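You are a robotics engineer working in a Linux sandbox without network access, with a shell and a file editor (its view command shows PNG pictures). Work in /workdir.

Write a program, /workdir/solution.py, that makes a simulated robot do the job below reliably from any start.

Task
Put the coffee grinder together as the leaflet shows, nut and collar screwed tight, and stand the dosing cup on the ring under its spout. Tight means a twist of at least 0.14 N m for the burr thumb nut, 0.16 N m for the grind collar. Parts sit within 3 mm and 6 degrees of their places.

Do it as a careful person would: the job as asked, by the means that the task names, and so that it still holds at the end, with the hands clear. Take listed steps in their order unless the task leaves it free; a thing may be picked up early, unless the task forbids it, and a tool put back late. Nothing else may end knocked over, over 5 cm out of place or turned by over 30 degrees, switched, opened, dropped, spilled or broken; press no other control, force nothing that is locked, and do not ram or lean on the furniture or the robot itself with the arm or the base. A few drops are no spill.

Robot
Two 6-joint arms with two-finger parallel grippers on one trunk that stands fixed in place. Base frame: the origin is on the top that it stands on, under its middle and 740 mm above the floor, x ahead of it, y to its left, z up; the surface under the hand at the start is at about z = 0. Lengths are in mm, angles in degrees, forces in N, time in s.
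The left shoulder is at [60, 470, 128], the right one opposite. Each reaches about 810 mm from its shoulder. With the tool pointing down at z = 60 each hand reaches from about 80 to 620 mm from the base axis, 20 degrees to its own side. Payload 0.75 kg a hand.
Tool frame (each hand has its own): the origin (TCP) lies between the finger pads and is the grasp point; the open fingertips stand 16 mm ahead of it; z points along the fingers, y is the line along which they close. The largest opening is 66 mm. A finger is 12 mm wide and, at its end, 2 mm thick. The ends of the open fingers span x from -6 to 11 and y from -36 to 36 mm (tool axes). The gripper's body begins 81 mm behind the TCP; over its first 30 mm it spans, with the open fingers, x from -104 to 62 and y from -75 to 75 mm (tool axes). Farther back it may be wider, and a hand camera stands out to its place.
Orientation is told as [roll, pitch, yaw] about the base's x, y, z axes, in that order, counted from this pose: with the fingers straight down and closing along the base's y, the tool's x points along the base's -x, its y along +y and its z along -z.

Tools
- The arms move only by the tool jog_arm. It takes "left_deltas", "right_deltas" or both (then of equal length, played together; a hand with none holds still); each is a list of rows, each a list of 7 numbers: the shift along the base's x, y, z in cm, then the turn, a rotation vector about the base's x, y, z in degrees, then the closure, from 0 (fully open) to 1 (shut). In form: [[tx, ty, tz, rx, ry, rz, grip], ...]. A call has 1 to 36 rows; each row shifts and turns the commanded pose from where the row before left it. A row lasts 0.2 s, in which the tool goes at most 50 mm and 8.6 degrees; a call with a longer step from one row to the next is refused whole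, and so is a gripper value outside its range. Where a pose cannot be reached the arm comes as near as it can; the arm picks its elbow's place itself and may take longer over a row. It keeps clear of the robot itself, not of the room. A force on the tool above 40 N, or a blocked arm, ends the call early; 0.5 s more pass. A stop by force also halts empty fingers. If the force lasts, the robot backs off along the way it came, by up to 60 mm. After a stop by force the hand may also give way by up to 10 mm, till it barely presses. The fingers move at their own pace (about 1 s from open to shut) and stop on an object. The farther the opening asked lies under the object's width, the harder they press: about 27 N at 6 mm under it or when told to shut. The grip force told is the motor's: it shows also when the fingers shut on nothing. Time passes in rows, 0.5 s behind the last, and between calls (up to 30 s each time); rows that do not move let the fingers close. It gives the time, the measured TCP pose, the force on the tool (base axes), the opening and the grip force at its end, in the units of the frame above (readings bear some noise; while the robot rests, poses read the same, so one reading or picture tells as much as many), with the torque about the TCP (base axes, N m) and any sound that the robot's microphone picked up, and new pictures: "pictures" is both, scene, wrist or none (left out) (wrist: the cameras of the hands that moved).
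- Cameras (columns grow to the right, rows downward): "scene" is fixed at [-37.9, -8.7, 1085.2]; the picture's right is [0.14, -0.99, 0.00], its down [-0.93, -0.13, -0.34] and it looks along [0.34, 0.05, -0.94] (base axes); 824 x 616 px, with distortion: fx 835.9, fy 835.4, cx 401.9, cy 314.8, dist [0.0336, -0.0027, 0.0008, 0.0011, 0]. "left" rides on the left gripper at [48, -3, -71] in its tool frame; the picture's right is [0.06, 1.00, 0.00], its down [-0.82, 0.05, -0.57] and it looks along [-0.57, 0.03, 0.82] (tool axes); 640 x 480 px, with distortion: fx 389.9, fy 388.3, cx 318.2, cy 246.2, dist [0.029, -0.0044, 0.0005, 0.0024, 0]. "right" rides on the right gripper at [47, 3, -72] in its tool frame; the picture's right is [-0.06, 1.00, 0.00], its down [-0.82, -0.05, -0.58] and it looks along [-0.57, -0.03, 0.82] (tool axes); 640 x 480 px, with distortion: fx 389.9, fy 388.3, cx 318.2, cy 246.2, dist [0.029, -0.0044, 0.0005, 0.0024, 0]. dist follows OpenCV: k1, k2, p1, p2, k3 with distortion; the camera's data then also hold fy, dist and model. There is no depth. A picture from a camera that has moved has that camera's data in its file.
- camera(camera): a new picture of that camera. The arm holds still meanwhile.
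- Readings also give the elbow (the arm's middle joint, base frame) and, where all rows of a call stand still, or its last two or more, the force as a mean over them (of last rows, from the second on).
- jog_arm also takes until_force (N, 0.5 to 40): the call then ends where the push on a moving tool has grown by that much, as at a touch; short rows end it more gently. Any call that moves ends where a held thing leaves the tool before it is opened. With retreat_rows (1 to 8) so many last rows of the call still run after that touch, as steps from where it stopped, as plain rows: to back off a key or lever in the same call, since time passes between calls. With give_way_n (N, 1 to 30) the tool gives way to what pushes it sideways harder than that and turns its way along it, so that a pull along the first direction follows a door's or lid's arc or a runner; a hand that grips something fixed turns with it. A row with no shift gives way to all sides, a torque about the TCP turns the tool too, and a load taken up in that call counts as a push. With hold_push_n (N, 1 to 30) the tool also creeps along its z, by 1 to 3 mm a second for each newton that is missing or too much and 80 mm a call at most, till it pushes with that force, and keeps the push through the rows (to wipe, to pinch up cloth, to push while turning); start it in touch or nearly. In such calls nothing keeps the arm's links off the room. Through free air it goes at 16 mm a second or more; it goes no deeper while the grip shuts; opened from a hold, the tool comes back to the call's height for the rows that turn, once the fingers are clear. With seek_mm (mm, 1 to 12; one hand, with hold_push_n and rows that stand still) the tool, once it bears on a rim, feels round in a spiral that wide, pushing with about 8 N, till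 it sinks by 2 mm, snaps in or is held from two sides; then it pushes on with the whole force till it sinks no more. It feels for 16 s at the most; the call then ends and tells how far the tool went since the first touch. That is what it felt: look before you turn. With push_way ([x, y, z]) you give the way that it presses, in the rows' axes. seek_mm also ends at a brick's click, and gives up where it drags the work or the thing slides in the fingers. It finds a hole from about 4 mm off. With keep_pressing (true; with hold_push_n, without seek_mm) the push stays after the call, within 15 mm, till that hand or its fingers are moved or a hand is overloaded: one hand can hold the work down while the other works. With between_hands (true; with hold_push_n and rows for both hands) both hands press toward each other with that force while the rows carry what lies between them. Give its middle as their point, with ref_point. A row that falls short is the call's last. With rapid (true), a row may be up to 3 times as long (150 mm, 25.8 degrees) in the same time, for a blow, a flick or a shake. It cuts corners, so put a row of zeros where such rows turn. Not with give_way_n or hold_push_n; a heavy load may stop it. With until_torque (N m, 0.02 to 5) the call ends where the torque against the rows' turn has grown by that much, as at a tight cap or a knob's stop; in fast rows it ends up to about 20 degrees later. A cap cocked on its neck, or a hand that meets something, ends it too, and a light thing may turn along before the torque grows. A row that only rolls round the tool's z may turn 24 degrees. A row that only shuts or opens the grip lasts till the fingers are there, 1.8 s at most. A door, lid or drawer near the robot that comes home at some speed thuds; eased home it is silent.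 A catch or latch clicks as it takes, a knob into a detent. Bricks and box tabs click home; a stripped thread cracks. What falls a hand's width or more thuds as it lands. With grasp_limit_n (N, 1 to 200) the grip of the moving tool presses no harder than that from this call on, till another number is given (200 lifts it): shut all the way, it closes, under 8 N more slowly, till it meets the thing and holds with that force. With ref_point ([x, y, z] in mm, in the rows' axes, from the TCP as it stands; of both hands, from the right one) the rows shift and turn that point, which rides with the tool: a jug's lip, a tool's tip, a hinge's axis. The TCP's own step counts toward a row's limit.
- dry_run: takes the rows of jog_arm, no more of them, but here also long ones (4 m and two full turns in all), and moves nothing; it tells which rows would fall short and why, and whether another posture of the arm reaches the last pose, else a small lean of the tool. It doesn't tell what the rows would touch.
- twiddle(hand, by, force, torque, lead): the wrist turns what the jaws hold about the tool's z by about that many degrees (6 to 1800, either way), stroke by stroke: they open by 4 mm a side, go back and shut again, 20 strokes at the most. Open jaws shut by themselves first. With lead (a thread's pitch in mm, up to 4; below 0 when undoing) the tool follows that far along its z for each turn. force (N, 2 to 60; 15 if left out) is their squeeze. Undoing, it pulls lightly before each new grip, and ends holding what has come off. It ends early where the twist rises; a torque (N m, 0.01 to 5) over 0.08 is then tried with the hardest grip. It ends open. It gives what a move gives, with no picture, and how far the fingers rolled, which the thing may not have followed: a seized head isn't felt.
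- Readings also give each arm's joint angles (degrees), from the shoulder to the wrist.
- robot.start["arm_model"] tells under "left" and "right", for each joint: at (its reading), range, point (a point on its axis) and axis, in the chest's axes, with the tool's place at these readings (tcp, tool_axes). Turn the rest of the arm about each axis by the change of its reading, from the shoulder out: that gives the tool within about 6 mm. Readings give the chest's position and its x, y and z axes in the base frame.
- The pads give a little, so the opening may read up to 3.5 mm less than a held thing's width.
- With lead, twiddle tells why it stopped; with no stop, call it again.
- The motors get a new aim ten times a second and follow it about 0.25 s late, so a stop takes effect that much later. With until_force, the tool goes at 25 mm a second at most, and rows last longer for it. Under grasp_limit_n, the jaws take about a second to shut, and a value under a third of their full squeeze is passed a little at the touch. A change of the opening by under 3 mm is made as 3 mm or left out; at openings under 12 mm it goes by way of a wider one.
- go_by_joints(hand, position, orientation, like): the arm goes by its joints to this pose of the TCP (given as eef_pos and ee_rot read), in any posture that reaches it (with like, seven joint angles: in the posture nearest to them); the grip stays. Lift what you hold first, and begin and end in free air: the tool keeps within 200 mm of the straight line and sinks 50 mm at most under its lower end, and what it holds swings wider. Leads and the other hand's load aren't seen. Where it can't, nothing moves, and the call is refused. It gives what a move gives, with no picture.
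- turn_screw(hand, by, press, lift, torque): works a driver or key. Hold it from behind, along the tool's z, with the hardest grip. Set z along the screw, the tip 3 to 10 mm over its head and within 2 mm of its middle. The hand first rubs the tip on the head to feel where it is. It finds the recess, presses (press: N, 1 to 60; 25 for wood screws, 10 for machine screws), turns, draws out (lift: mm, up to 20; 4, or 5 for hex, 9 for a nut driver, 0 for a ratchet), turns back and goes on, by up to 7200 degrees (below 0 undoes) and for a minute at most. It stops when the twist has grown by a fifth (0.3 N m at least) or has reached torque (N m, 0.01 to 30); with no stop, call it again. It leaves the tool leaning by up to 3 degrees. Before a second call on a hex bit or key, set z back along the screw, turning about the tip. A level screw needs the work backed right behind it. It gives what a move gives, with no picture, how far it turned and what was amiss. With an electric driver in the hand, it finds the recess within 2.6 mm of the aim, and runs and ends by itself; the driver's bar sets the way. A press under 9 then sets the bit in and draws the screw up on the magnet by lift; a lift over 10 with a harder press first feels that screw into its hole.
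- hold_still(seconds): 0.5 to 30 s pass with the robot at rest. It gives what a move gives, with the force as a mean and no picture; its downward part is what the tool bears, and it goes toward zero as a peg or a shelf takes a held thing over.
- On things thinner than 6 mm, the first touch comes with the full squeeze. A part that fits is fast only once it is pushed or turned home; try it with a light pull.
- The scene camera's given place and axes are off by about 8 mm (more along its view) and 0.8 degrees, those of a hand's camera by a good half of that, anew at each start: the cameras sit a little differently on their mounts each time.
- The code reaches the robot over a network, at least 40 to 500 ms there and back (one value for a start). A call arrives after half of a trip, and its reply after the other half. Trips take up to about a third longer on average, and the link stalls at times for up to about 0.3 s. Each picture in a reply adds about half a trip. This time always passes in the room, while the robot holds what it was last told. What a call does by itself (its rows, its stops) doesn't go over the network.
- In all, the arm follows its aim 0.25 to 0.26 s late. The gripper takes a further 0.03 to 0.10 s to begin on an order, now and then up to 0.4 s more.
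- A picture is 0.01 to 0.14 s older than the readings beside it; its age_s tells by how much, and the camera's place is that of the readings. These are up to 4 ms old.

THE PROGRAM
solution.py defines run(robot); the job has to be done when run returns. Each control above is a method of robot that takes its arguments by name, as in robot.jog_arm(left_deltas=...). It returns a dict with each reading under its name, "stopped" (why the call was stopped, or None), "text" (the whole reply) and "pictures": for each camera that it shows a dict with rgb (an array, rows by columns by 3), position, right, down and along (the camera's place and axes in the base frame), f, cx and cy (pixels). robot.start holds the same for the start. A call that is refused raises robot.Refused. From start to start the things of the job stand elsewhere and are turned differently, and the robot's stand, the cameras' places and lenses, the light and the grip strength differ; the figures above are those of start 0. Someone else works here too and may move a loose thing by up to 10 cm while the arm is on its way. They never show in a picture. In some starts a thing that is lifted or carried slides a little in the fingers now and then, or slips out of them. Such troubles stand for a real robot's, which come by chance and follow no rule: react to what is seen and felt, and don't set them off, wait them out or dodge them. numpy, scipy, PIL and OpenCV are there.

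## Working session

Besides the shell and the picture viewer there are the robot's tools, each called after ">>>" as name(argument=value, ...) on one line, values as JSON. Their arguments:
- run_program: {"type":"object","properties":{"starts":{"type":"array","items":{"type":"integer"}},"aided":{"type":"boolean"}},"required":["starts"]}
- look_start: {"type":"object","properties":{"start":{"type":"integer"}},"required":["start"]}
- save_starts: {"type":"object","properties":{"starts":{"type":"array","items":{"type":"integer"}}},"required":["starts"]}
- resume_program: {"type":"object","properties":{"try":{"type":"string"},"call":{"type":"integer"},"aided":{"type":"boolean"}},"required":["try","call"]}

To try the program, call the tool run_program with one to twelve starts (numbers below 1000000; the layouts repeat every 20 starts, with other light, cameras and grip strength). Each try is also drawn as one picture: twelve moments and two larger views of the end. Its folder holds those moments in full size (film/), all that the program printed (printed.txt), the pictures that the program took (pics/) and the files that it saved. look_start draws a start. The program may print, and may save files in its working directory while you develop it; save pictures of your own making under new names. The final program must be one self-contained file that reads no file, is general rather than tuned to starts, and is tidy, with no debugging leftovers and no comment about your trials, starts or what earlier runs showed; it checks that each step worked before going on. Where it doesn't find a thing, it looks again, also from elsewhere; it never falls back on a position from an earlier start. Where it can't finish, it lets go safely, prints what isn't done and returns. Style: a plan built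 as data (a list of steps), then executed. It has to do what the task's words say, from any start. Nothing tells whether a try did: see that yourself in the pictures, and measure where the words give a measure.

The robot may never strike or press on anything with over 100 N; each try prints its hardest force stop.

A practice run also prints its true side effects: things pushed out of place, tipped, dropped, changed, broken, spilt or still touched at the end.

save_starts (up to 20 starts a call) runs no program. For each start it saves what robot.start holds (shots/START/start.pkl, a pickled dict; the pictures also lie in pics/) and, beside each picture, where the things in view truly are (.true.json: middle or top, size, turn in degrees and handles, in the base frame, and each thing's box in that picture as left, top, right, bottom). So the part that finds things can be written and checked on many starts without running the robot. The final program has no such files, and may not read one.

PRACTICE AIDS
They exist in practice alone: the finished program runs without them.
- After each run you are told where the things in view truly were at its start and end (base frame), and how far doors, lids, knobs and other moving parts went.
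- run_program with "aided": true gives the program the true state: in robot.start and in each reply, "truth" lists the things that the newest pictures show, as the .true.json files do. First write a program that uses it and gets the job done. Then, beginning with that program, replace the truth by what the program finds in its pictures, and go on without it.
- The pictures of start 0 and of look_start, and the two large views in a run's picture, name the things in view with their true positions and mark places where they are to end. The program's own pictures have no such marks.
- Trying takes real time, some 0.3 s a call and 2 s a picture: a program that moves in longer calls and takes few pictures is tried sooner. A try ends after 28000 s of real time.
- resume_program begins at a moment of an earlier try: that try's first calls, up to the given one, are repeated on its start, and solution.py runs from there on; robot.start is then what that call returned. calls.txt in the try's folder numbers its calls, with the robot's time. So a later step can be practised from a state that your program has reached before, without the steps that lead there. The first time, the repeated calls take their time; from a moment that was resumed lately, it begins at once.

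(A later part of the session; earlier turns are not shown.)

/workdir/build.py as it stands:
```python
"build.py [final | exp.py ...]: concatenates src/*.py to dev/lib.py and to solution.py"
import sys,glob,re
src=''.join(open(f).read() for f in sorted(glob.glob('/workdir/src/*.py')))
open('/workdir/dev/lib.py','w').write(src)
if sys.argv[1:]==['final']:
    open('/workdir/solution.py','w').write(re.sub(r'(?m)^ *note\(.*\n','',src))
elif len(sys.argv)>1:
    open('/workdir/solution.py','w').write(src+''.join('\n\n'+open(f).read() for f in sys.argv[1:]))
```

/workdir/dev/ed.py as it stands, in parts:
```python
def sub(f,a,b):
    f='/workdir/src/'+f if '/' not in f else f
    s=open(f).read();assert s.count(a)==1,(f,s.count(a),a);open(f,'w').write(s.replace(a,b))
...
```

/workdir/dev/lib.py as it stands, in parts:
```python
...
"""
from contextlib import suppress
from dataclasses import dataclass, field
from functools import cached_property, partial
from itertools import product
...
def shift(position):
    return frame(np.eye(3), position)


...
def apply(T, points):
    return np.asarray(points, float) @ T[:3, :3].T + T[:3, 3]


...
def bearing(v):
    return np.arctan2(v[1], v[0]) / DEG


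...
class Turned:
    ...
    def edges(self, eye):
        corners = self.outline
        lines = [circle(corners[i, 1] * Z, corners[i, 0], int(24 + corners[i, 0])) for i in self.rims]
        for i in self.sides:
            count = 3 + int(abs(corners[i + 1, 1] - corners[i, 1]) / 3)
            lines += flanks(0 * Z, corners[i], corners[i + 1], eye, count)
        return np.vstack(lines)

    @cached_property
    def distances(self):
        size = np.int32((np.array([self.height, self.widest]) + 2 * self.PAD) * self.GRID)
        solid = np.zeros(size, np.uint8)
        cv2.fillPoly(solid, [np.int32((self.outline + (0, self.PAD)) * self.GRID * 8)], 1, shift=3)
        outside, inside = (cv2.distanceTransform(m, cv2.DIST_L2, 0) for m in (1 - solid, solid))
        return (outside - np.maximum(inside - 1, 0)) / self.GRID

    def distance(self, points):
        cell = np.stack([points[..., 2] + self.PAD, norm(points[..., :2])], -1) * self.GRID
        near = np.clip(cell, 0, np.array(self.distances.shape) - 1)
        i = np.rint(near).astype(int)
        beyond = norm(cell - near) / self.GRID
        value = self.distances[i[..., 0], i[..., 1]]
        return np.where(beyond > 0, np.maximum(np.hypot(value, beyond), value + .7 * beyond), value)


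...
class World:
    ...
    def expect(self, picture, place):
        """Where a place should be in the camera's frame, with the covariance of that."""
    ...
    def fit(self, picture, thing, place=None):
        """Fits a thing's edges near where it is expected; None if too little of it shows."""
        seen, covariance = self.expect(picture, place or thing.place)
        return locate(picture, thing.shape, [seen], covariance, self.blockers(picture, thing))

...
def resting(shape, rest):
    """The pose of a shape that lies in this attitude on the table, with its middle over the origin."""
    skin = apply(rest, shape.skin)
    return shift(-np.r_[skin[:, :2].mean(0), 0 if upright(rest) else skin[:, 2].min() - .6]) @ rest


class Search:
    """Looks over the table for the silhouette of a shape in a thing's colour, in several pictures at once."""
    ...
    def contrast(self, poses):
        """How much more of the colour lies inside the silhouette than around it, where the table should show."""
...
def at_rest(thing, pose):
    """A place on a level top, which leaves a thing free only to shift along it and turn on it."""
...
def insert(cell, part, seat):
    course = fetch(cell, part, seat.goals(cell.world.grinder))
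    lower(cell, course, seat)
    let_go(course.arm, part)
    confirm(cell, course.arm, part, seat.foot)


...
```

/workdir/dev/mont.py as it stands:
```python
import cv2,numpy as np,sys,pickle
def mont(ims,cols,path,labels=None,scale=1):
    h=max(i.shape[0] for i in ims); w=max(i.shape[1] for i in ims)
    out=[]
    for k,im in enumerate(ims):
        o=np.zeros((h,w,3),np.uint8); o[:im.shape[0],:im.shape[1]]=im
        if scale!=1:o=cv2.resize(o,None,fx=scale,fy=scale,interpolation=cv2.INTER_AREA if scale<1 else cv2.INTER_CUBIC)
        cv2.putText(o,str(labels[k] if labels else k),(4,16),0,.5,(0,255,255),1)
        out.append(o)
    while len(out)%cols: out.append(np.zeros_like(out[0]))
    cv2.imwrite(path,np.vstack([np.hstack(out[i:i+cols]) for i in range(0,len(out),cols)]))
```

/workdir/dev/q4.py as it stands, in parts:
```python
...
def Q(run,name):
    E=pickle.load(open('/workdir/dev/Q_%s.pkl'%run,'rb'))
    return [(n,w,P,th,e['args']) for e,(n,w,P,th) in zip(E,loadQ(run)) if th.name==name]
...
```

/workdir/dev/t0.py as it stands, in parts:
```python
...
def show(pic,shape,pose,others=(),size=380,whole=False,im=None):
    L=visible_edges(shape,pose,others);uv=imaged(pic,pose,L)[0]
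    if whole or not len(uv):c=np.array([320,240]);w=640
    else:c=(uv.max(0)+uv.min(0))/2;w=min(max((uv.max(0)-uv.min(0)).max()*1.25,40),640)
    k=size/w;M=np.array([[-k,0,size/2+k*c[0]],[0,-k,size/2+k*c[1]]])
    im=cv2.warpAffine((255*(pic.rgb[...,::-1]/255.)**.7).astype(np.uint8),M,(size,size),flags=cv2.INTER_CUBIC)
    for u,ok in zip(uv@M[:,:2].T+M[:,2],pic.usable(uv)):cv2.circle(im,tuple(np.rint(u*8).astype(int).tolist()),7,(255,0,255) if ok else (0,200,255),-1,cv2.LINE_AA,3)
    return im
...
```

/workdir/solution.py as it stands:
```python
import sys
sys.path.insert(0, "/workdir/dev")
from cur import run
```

View /workdir/pics/a.png

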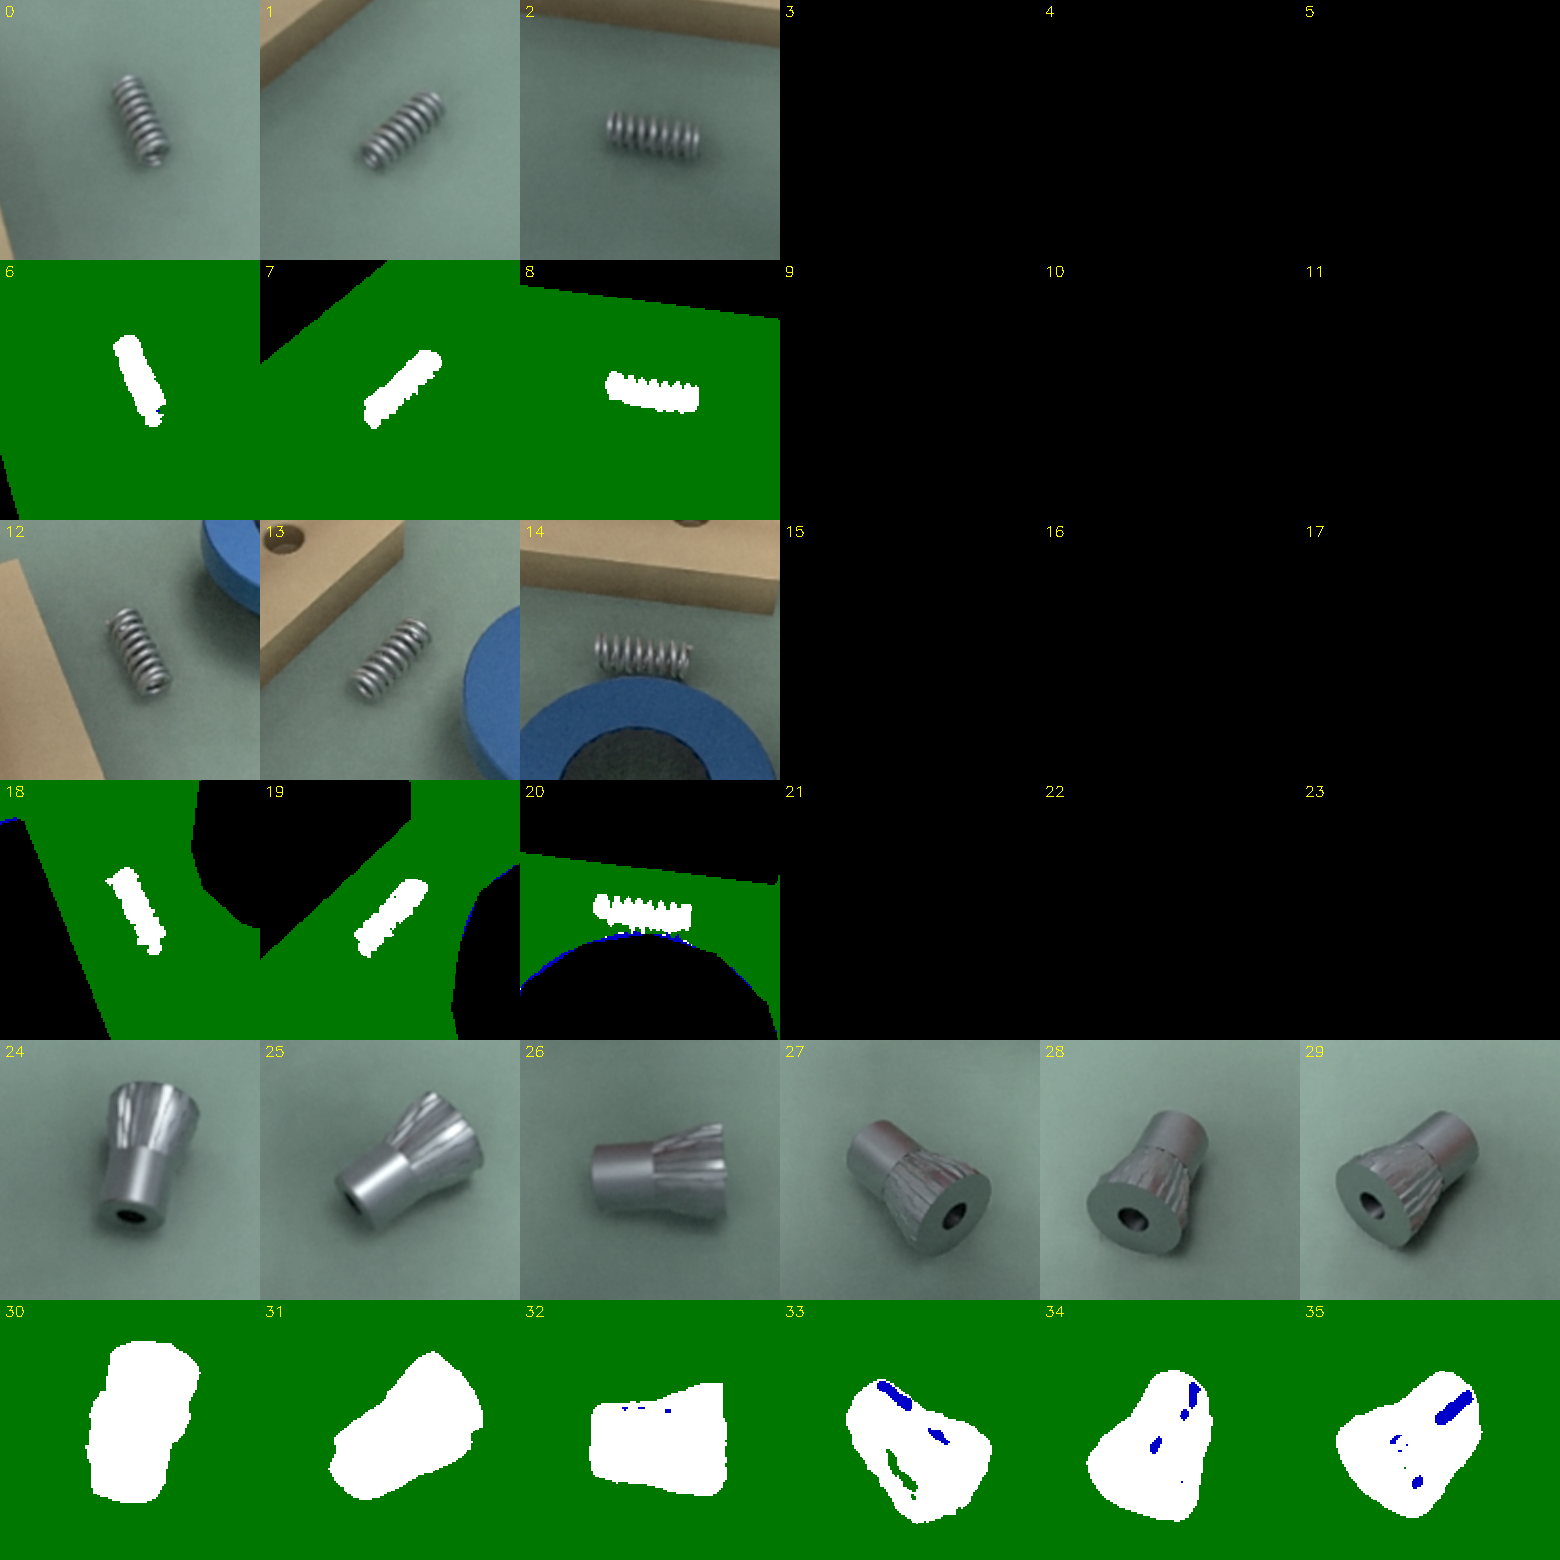

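```bash
cd /workdir/dev; export OMP_NUM_THREADS=1; grep -n "def show" -A14 t0.py; cat > q5.py <<'E'
from q4 import *
ims=[]
for arg in sys.argv[1:]:
    run,name,k,*c=arg.split(',');n,w,P,th,a=Q('035_start'+run,name)[int(k)];c=np.array(c,float);th.place=None
    S=Search(w,P,th,th.shape);R=[]
    for rest in th.shape.rests[1:25]:
        pose=resting(th.shape,rest);pose=shift((c-apply(pose,th.shape.centre))*(1,1,0))@pose
        con=S.contrast(pose[None])[0];pl=at_rest(th,pose);F=[w.fit(p,th,pl) for p in P]
        R.append((np.mean([f.support if f else 0 for f in F]),con,bearing(pose[:3,2]),F,pl))
    print(name,' '.join('%d:%.2f/%.2f'%(r[2],r[0],r[1]) for r in R))
    b=max(R,key=lambda r:r[0])
    ims+=([show(p,th.shape,f.pose,size=260) for p,f in zip(P,b[3]) if f]+[np.zeros((260,260,3),np.uint8)]*6)[:6]
mont(ims,6,'/workdir/pics/a.png')
E
python3 q5.py "81,spring 3,1,256,212,5" "82,spring 1,1,271,183,5" "81,cone burr,1,164,31,11" "82,cone burr,1,391,150,11"
```

```text
7:def show(pic,shape,pose,others=(),size=380,whole=False,im=None):
8-    L=visible_edges(shape,pose,others);uv=imaged(pic,pose,L)[0]
9-    if whole or not len(uv):c=np.array([320,240]);w=640
10-    else:c=(uv.max(0)+uv.min(0))/2;w=min(max((uv.max(0)-uv.min(0)).max()*1.25,40),640)
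11-    k=size/w;M=np.array([[-k,0,size/2+k*c[0]],[0,-k,size/2+k*c[1]]])
12-    im=cv2.warpAffine((255*(pic.rgb[...,::-1]/255.)**.7).astype(np.uint8),M,(size,size),flags=cv2.INTER_CUBIC)
13-    for u,ok in zip(uv@M[:,:2].T+M[:,2],pic.usable(uv)):cv2.circle(im,tuple(np.rint(u*8).astype(int).tolist()),7,(255,0,255) if ok else (0,200,255),-1,cv2.LINE_AA,3)
14-    return im
15-def gpose(t): return shift([*t['centre'][:2],0])@turn(Z,t['yaw'])@shift([0,29,0])
16-def loadlog(run):
17-    s,C=pickle.load(open(run+'/log.pkl','rb'))
18-    last=s
19-    for c in C:
20-        c['r']=last={**last,'truth':None,**c['r']}
21-        for p in c['r']['pictures'].values():p['rgb']=cv2.imdecode(p['rgb'],1)
spring 3 0:0.20/0.03 14:0.21/0.03 29:0.27/0.05 45:0.37/0.16 59:0.40/0.25 75:0.45/0.36 90:0.69/0.39 105:0.50/0.30 119:0.42/0.27 135:0.24/0.13 150:0.23/0.04 165:0.20/0.02
spring 1 0:0.28/0.01 14:0.23/0.02 29:0.28/0.02 45:0.33/0.11 59:0.55/0.21 75:0.56/0.30 90:0.33/0.40 105:0.53/0.35 119:0.48/0.28 135:0.44/0.09 150:0.33/0.01 165:0.30/0.01
cone burr 0:0.30/0.21 14:0.33/0.27 29:0.36/0.30 45:0.69/0.32 59:0.72/0.33 75:0.38/0.35 90:0.33/0.38 105:0.32/0.40 119:0.34/0.43 135:0.35/0.37 150:0.33/0.33 165:0.30/0.27 180:0.32/0.25 -165:0.35/0.24 -149:0.40/0.21 -135:0.41/0.21 -120:0.38/0.26 -105:0.43/0.35 -90:0.39/0.38 -75:0.33/0.40 -59:0.31/0.43 -45:0.34/0.36 -30:0.32/0.31 -14:0.32/0.28
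cone burr 0:0.34/0.37 14:0.31/0.37 29:0.30/0.31 45:0.30/0.26 59:0.31/0.22 75:0.30/0.24 90:0.30/0.18 105:0.33/0.17 119:0.38/0.18 135:0.38/0.20 150:0.42/0.27 165:0.43/0.30 180:0.35/0.36 -165:0.31/0.35 -149:0.34/0.30 -135:0.35/0.28 -120:0.33/0.20 -105:0.30/0.13 -90:0.28/0.12 -75:0.37/0.16 -59:0.43/0.25 -45:0.74/0.25 -30:0.42/0.32 -14:0.33/0.36
```

View /workdir/pics/a.png

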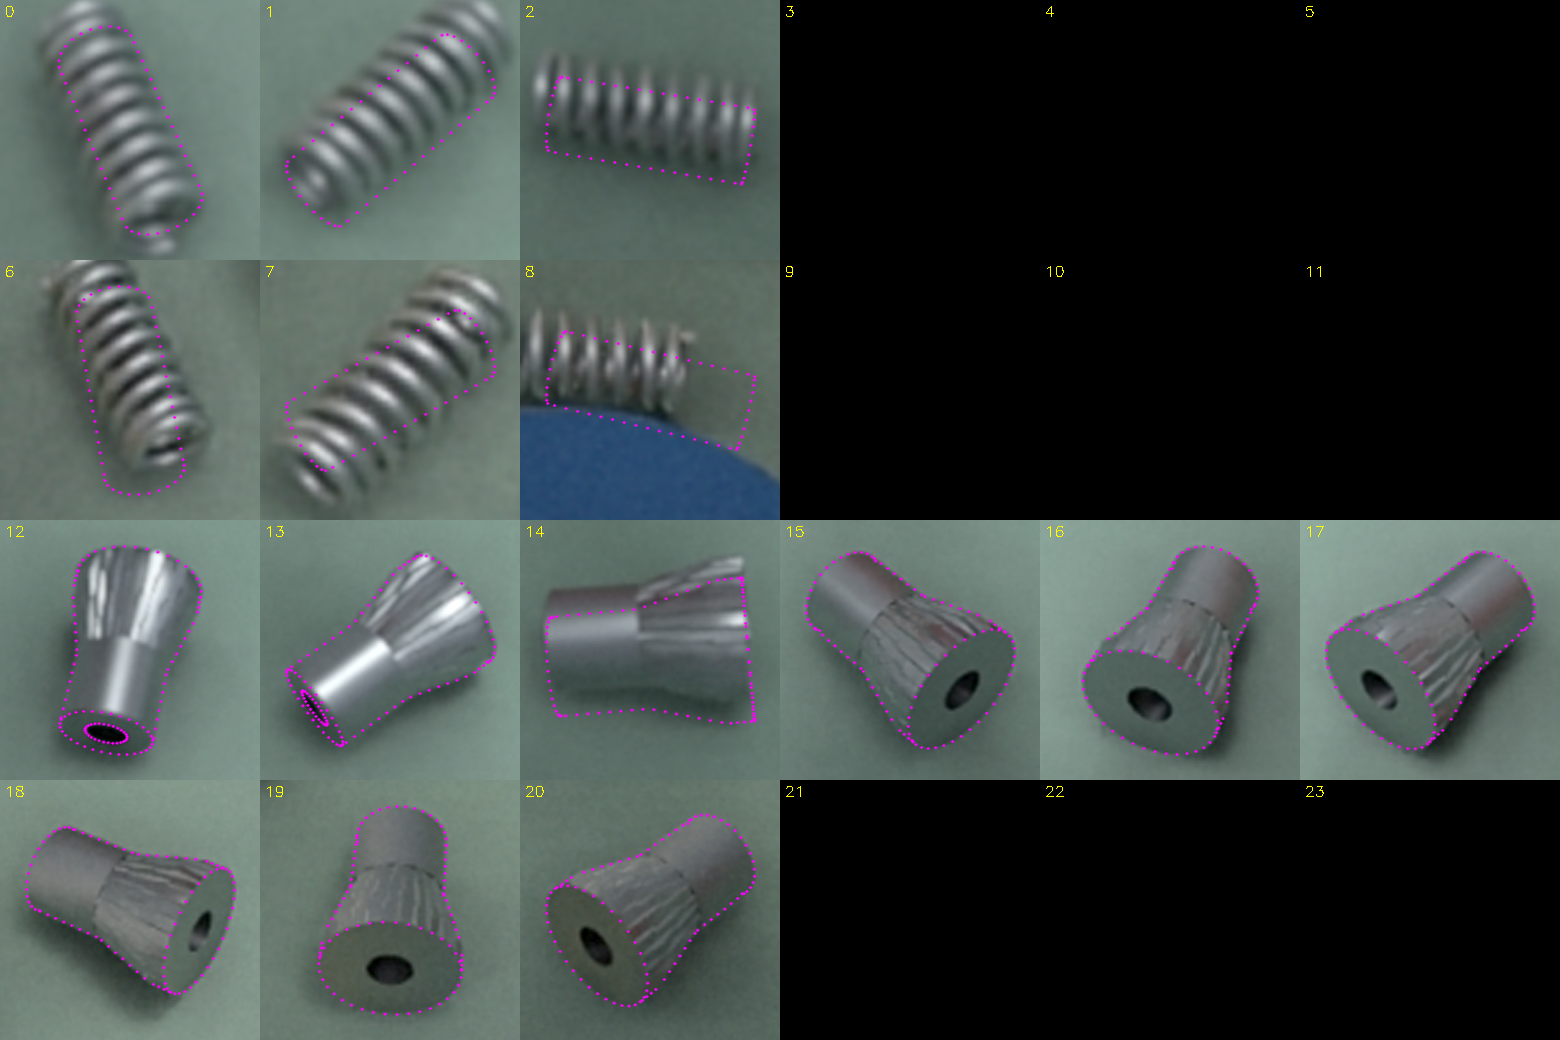

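```bash
cd /workdir; cp -r src src_s8; cat dev/ed.py; python3 - <<'E'
import sys;sys.path.insert(0,'/workdir/dev')
from ed import *
sub('10_geometry','from contextlib import suppress\n','from contextlib import suppress\nfrom copy import copy\n')
sub('30_vision','''    @cached_property
    def ridges(self):''','''    @cached_property
    def hues(self):
        """The same picture with edges by colour alone, for a thing whose highlights outshine its outline."""
        twin = copy(self)
        twin.texture, twin.tone = self.texture, cv2.GaussianBlur(self.tone * np.float32([0, 4, 2]), (0, 0), 1.2)
        twin.__dict__.pop("ridges", None)
        return twin

    @cached_property
    def ridges(self):''')
sub('40_world','''        seen, covariance = self.expect(picture, place or thing.place)
''','''        place = place or thing.place
        seen, covariance = self.expect(picture, place)
        if isinstance(thing.shape, Coil) and abs(self.pose(place, picture.joints)[2, 2]) < .3:
            picture = picture.hues
''')
E
python3 build.py; cd dev; export OMP_NUM_THREADS=1; python3 q5.py "81,spring 3,1,256,212,5" "82,spring 1,1,271,183,5" "81,spring 3,0,256,212,5" "82,spring 1,0,271,183,5"
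```

```text
def sub(f,a,b):
    f='/workdir/src/'+f if '/' not in f else f
    s=open(f).read();assert s.count(a)==1,(f,s.count(a),a);open(f,'w').write(s.replace(a,b))
def cut(f,start,end,b):
    "replaces from start up to (not including) end; end None = to the file's end"
    f='/workdir/src/'+f if '/' not in f else f
    s=open(f).read();assert s.count(start)==1,(f,s.count(start),start);i=s.index(start);j=len(s) if end is None else s.index(end,i+1);open(f,'w').write(s[:i]+b+s[j:])
spring 3 0:0.20/0.03 14:0.21/0.03 29:0.27/0.05 45:0.37/0.16 59:0.40/0.25 75:0.45/0.36 90:0.69/0.39 105:0.50/0.30 119:0.42/0.27 135:0.24/0.13 150:0.23/0.04 165:0.20/0.02
spring 1 0:0.28/0.01 14:0.23/0.02 29:0.28/0.02 45:0.33/0.11 59:0.55/0.21 75:0.56/0.30 90:0.33/0.40 105:0.53/0.35 119:0.48/0.28 135:0.44/0.09 150:0.33/0.01 165:0.30/0.01
spring 3 0:0.35/0.02 14:0.37/0.03 29:0.41/0.06 45:0.61/0.19 59:0.67/0.30 75:0.76/0.38 90:0.77/0.48 105:0.71/0.43 119:0.64/0.31 135:0.55/0.13 150:0.49/0.05 165:0.41/0.02
spring 1 0:0.45/0.01 14:0.46/0.01 29:0.49/0.02 45:0.53/0.09 59:0.50/0.30 75:0.51/0.41 90:0.42/0.41 105:0.50/0.44 119:0.52/0.26 135:0.47/0.16 150:0.34/0.03 165:0.39/0.00Traceback (most recent call last):
  File "<stdin>", line 3, in <module>
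  File "/workdir/dev/ed.py", line 3, in sub
    s=open(f).read();assert s.count(a)==1,(f,s.count(a),a);open(f,'w').write(s.replace(a,b))
      ~~~~^^^
FileNotFoundError: [Errno 2] No such file or directory: '/workdir/src/10_geometry'
```

View /workdir/pics/a.png

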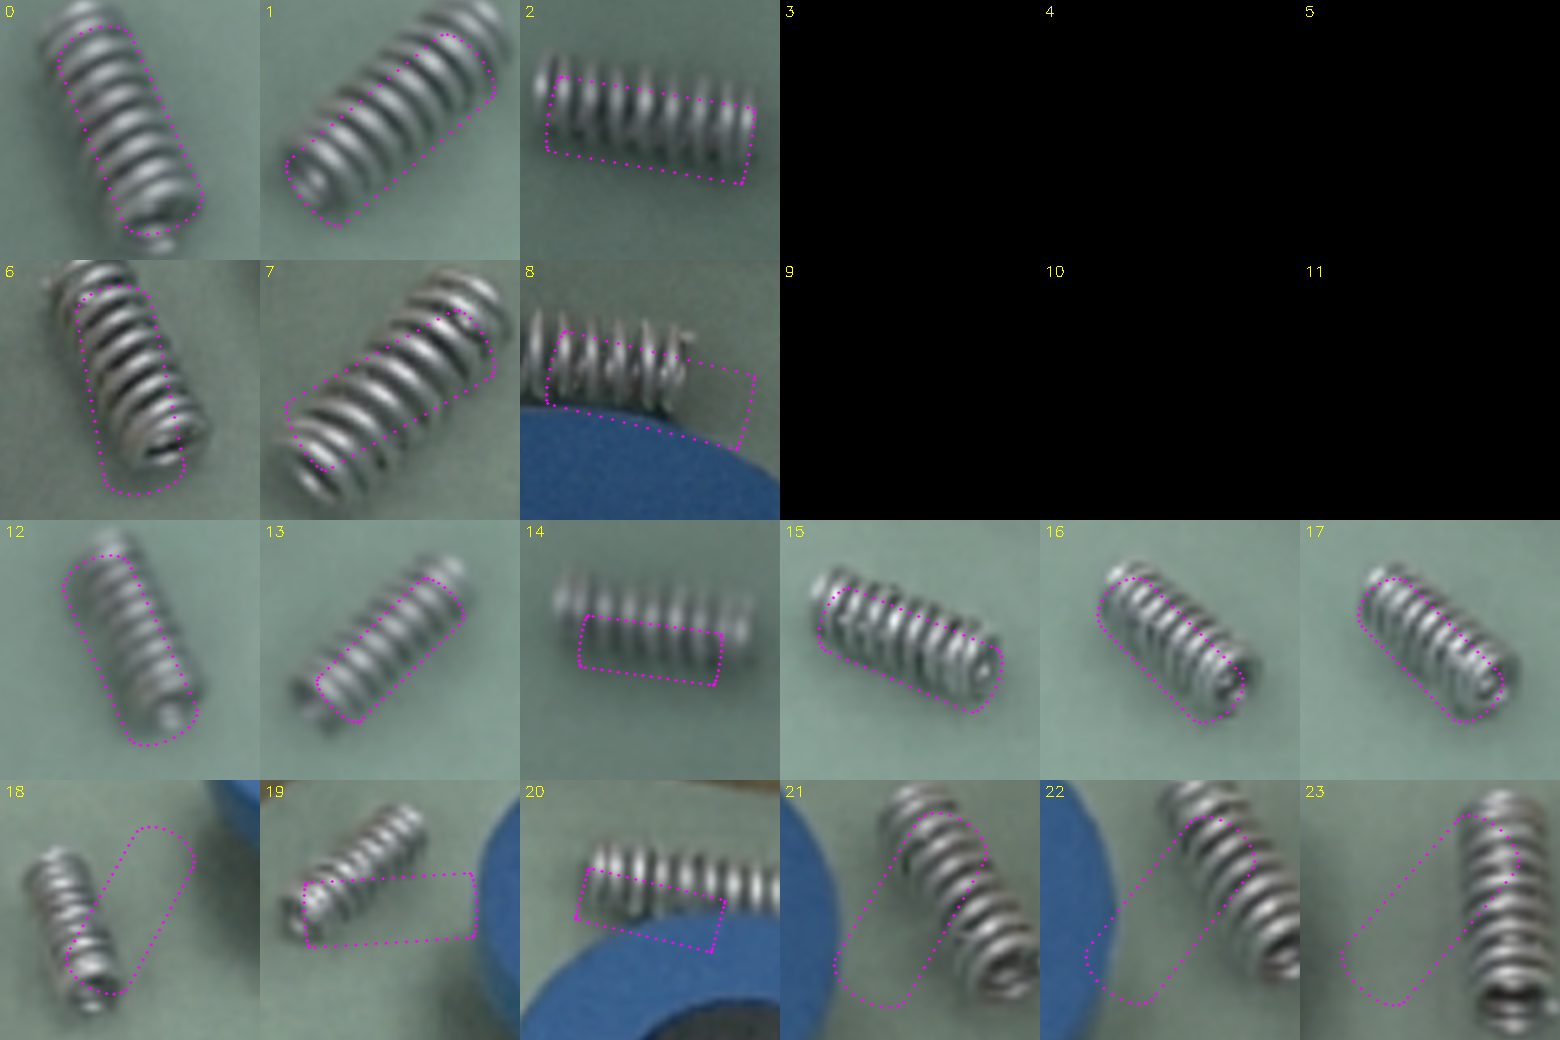

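```bash
cd /workdir; sed -i "s#f='/workdir/src/'+f if '/' not in f else f#f='/workdir/src/'+f+('' if f.endswith('.py') else '.py') if '/' not in f else f#" dev/ed.py; python3 - <<'E'
import sys;sys.path.insert(0,'/workdir/dev')
from ed import *
sub('10_geometry','from contextlib import suppress\n','from contextlib import suppress\nfrom copy import copy\n')
sub('30_vision','''    @cached_property
    def ridges(self):''','''    @cached_property
    def hues(self):
        """The same picture with edges by colour alone, for a thing whose highlights outshine its outline."""
        twin = copy(self)
        twin.texture, twin.tone = self.texture, cv2.GaussianBlur(self.tone * np.float32([0, 4, 2]), (0, 0), 1.2)
        twin.__dict__.pop("ridges", None)
        return twin

    @cached_property
    def ridges(self):''')
sub('40_world','''        seen, covariance = self.expect(picture, place or thing.place)
''','''        place = place or thing.place
        seen, covariance = self.expect(picture, place)
        if isinstance(thing.shape, Coil) and abs(self.pose(place, picture.joints)[2, 2]) < .3:
            picture = picture.hues
''')
E
python3 build.py; cd dev; export OMP_NUM_THREADS=1; python3 q5.py "81,spring 3,1,256,212,5" "82,spring 1,1,271,183,5" "81,spring 3,0,256,212,5" "82,spring 1,0,271,183,5"
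```

```text
spring 3 0:0.14/0.03 14:0.20/0.03 29:0.17/0.05 45:0.23/0.16 59:0.35/0.25 75:0.61/0.36 90:0.61/0.39 105:0.61/0.30 119:0.31/0.27 135:0.14/0.13 150:0.14/0.04 165:0.14/0.02
spring 1 0:0.20/0.01 14:0.18/0.02 29:0.27/0.02 45:0.14/0.11 59:0.22/0.21 75:0.51/0.30 90:0.59/0.40 105:0.58/0.35 119:0.13/0.28 135:0.26/0.09 150:0.21/0.01 165:0.19/0.01
spring 3 0:0.27/0.02 14:0.27/0.03 29:0.30/0.06 45:0.38/0.19 59:0.48/0.30 75:0.70/0.38 90:0.71/0.48 105:0.70/0.43 119:0.58/0.31 135:0.32/0.13 150:0.28/0.05 165:0.28/0.02
spring 1 0:0.34/0.01 14:0.37/0.01 29:0.40/0.02 45:0.30/0.09 59:0.37/0.30 75:0.55/0.41 90:0.65/0.41 105:0.65/0.44 119:0.41/0.26 135:0.21/0.16 150:0.22/0.03 165:0.23/0.00
```

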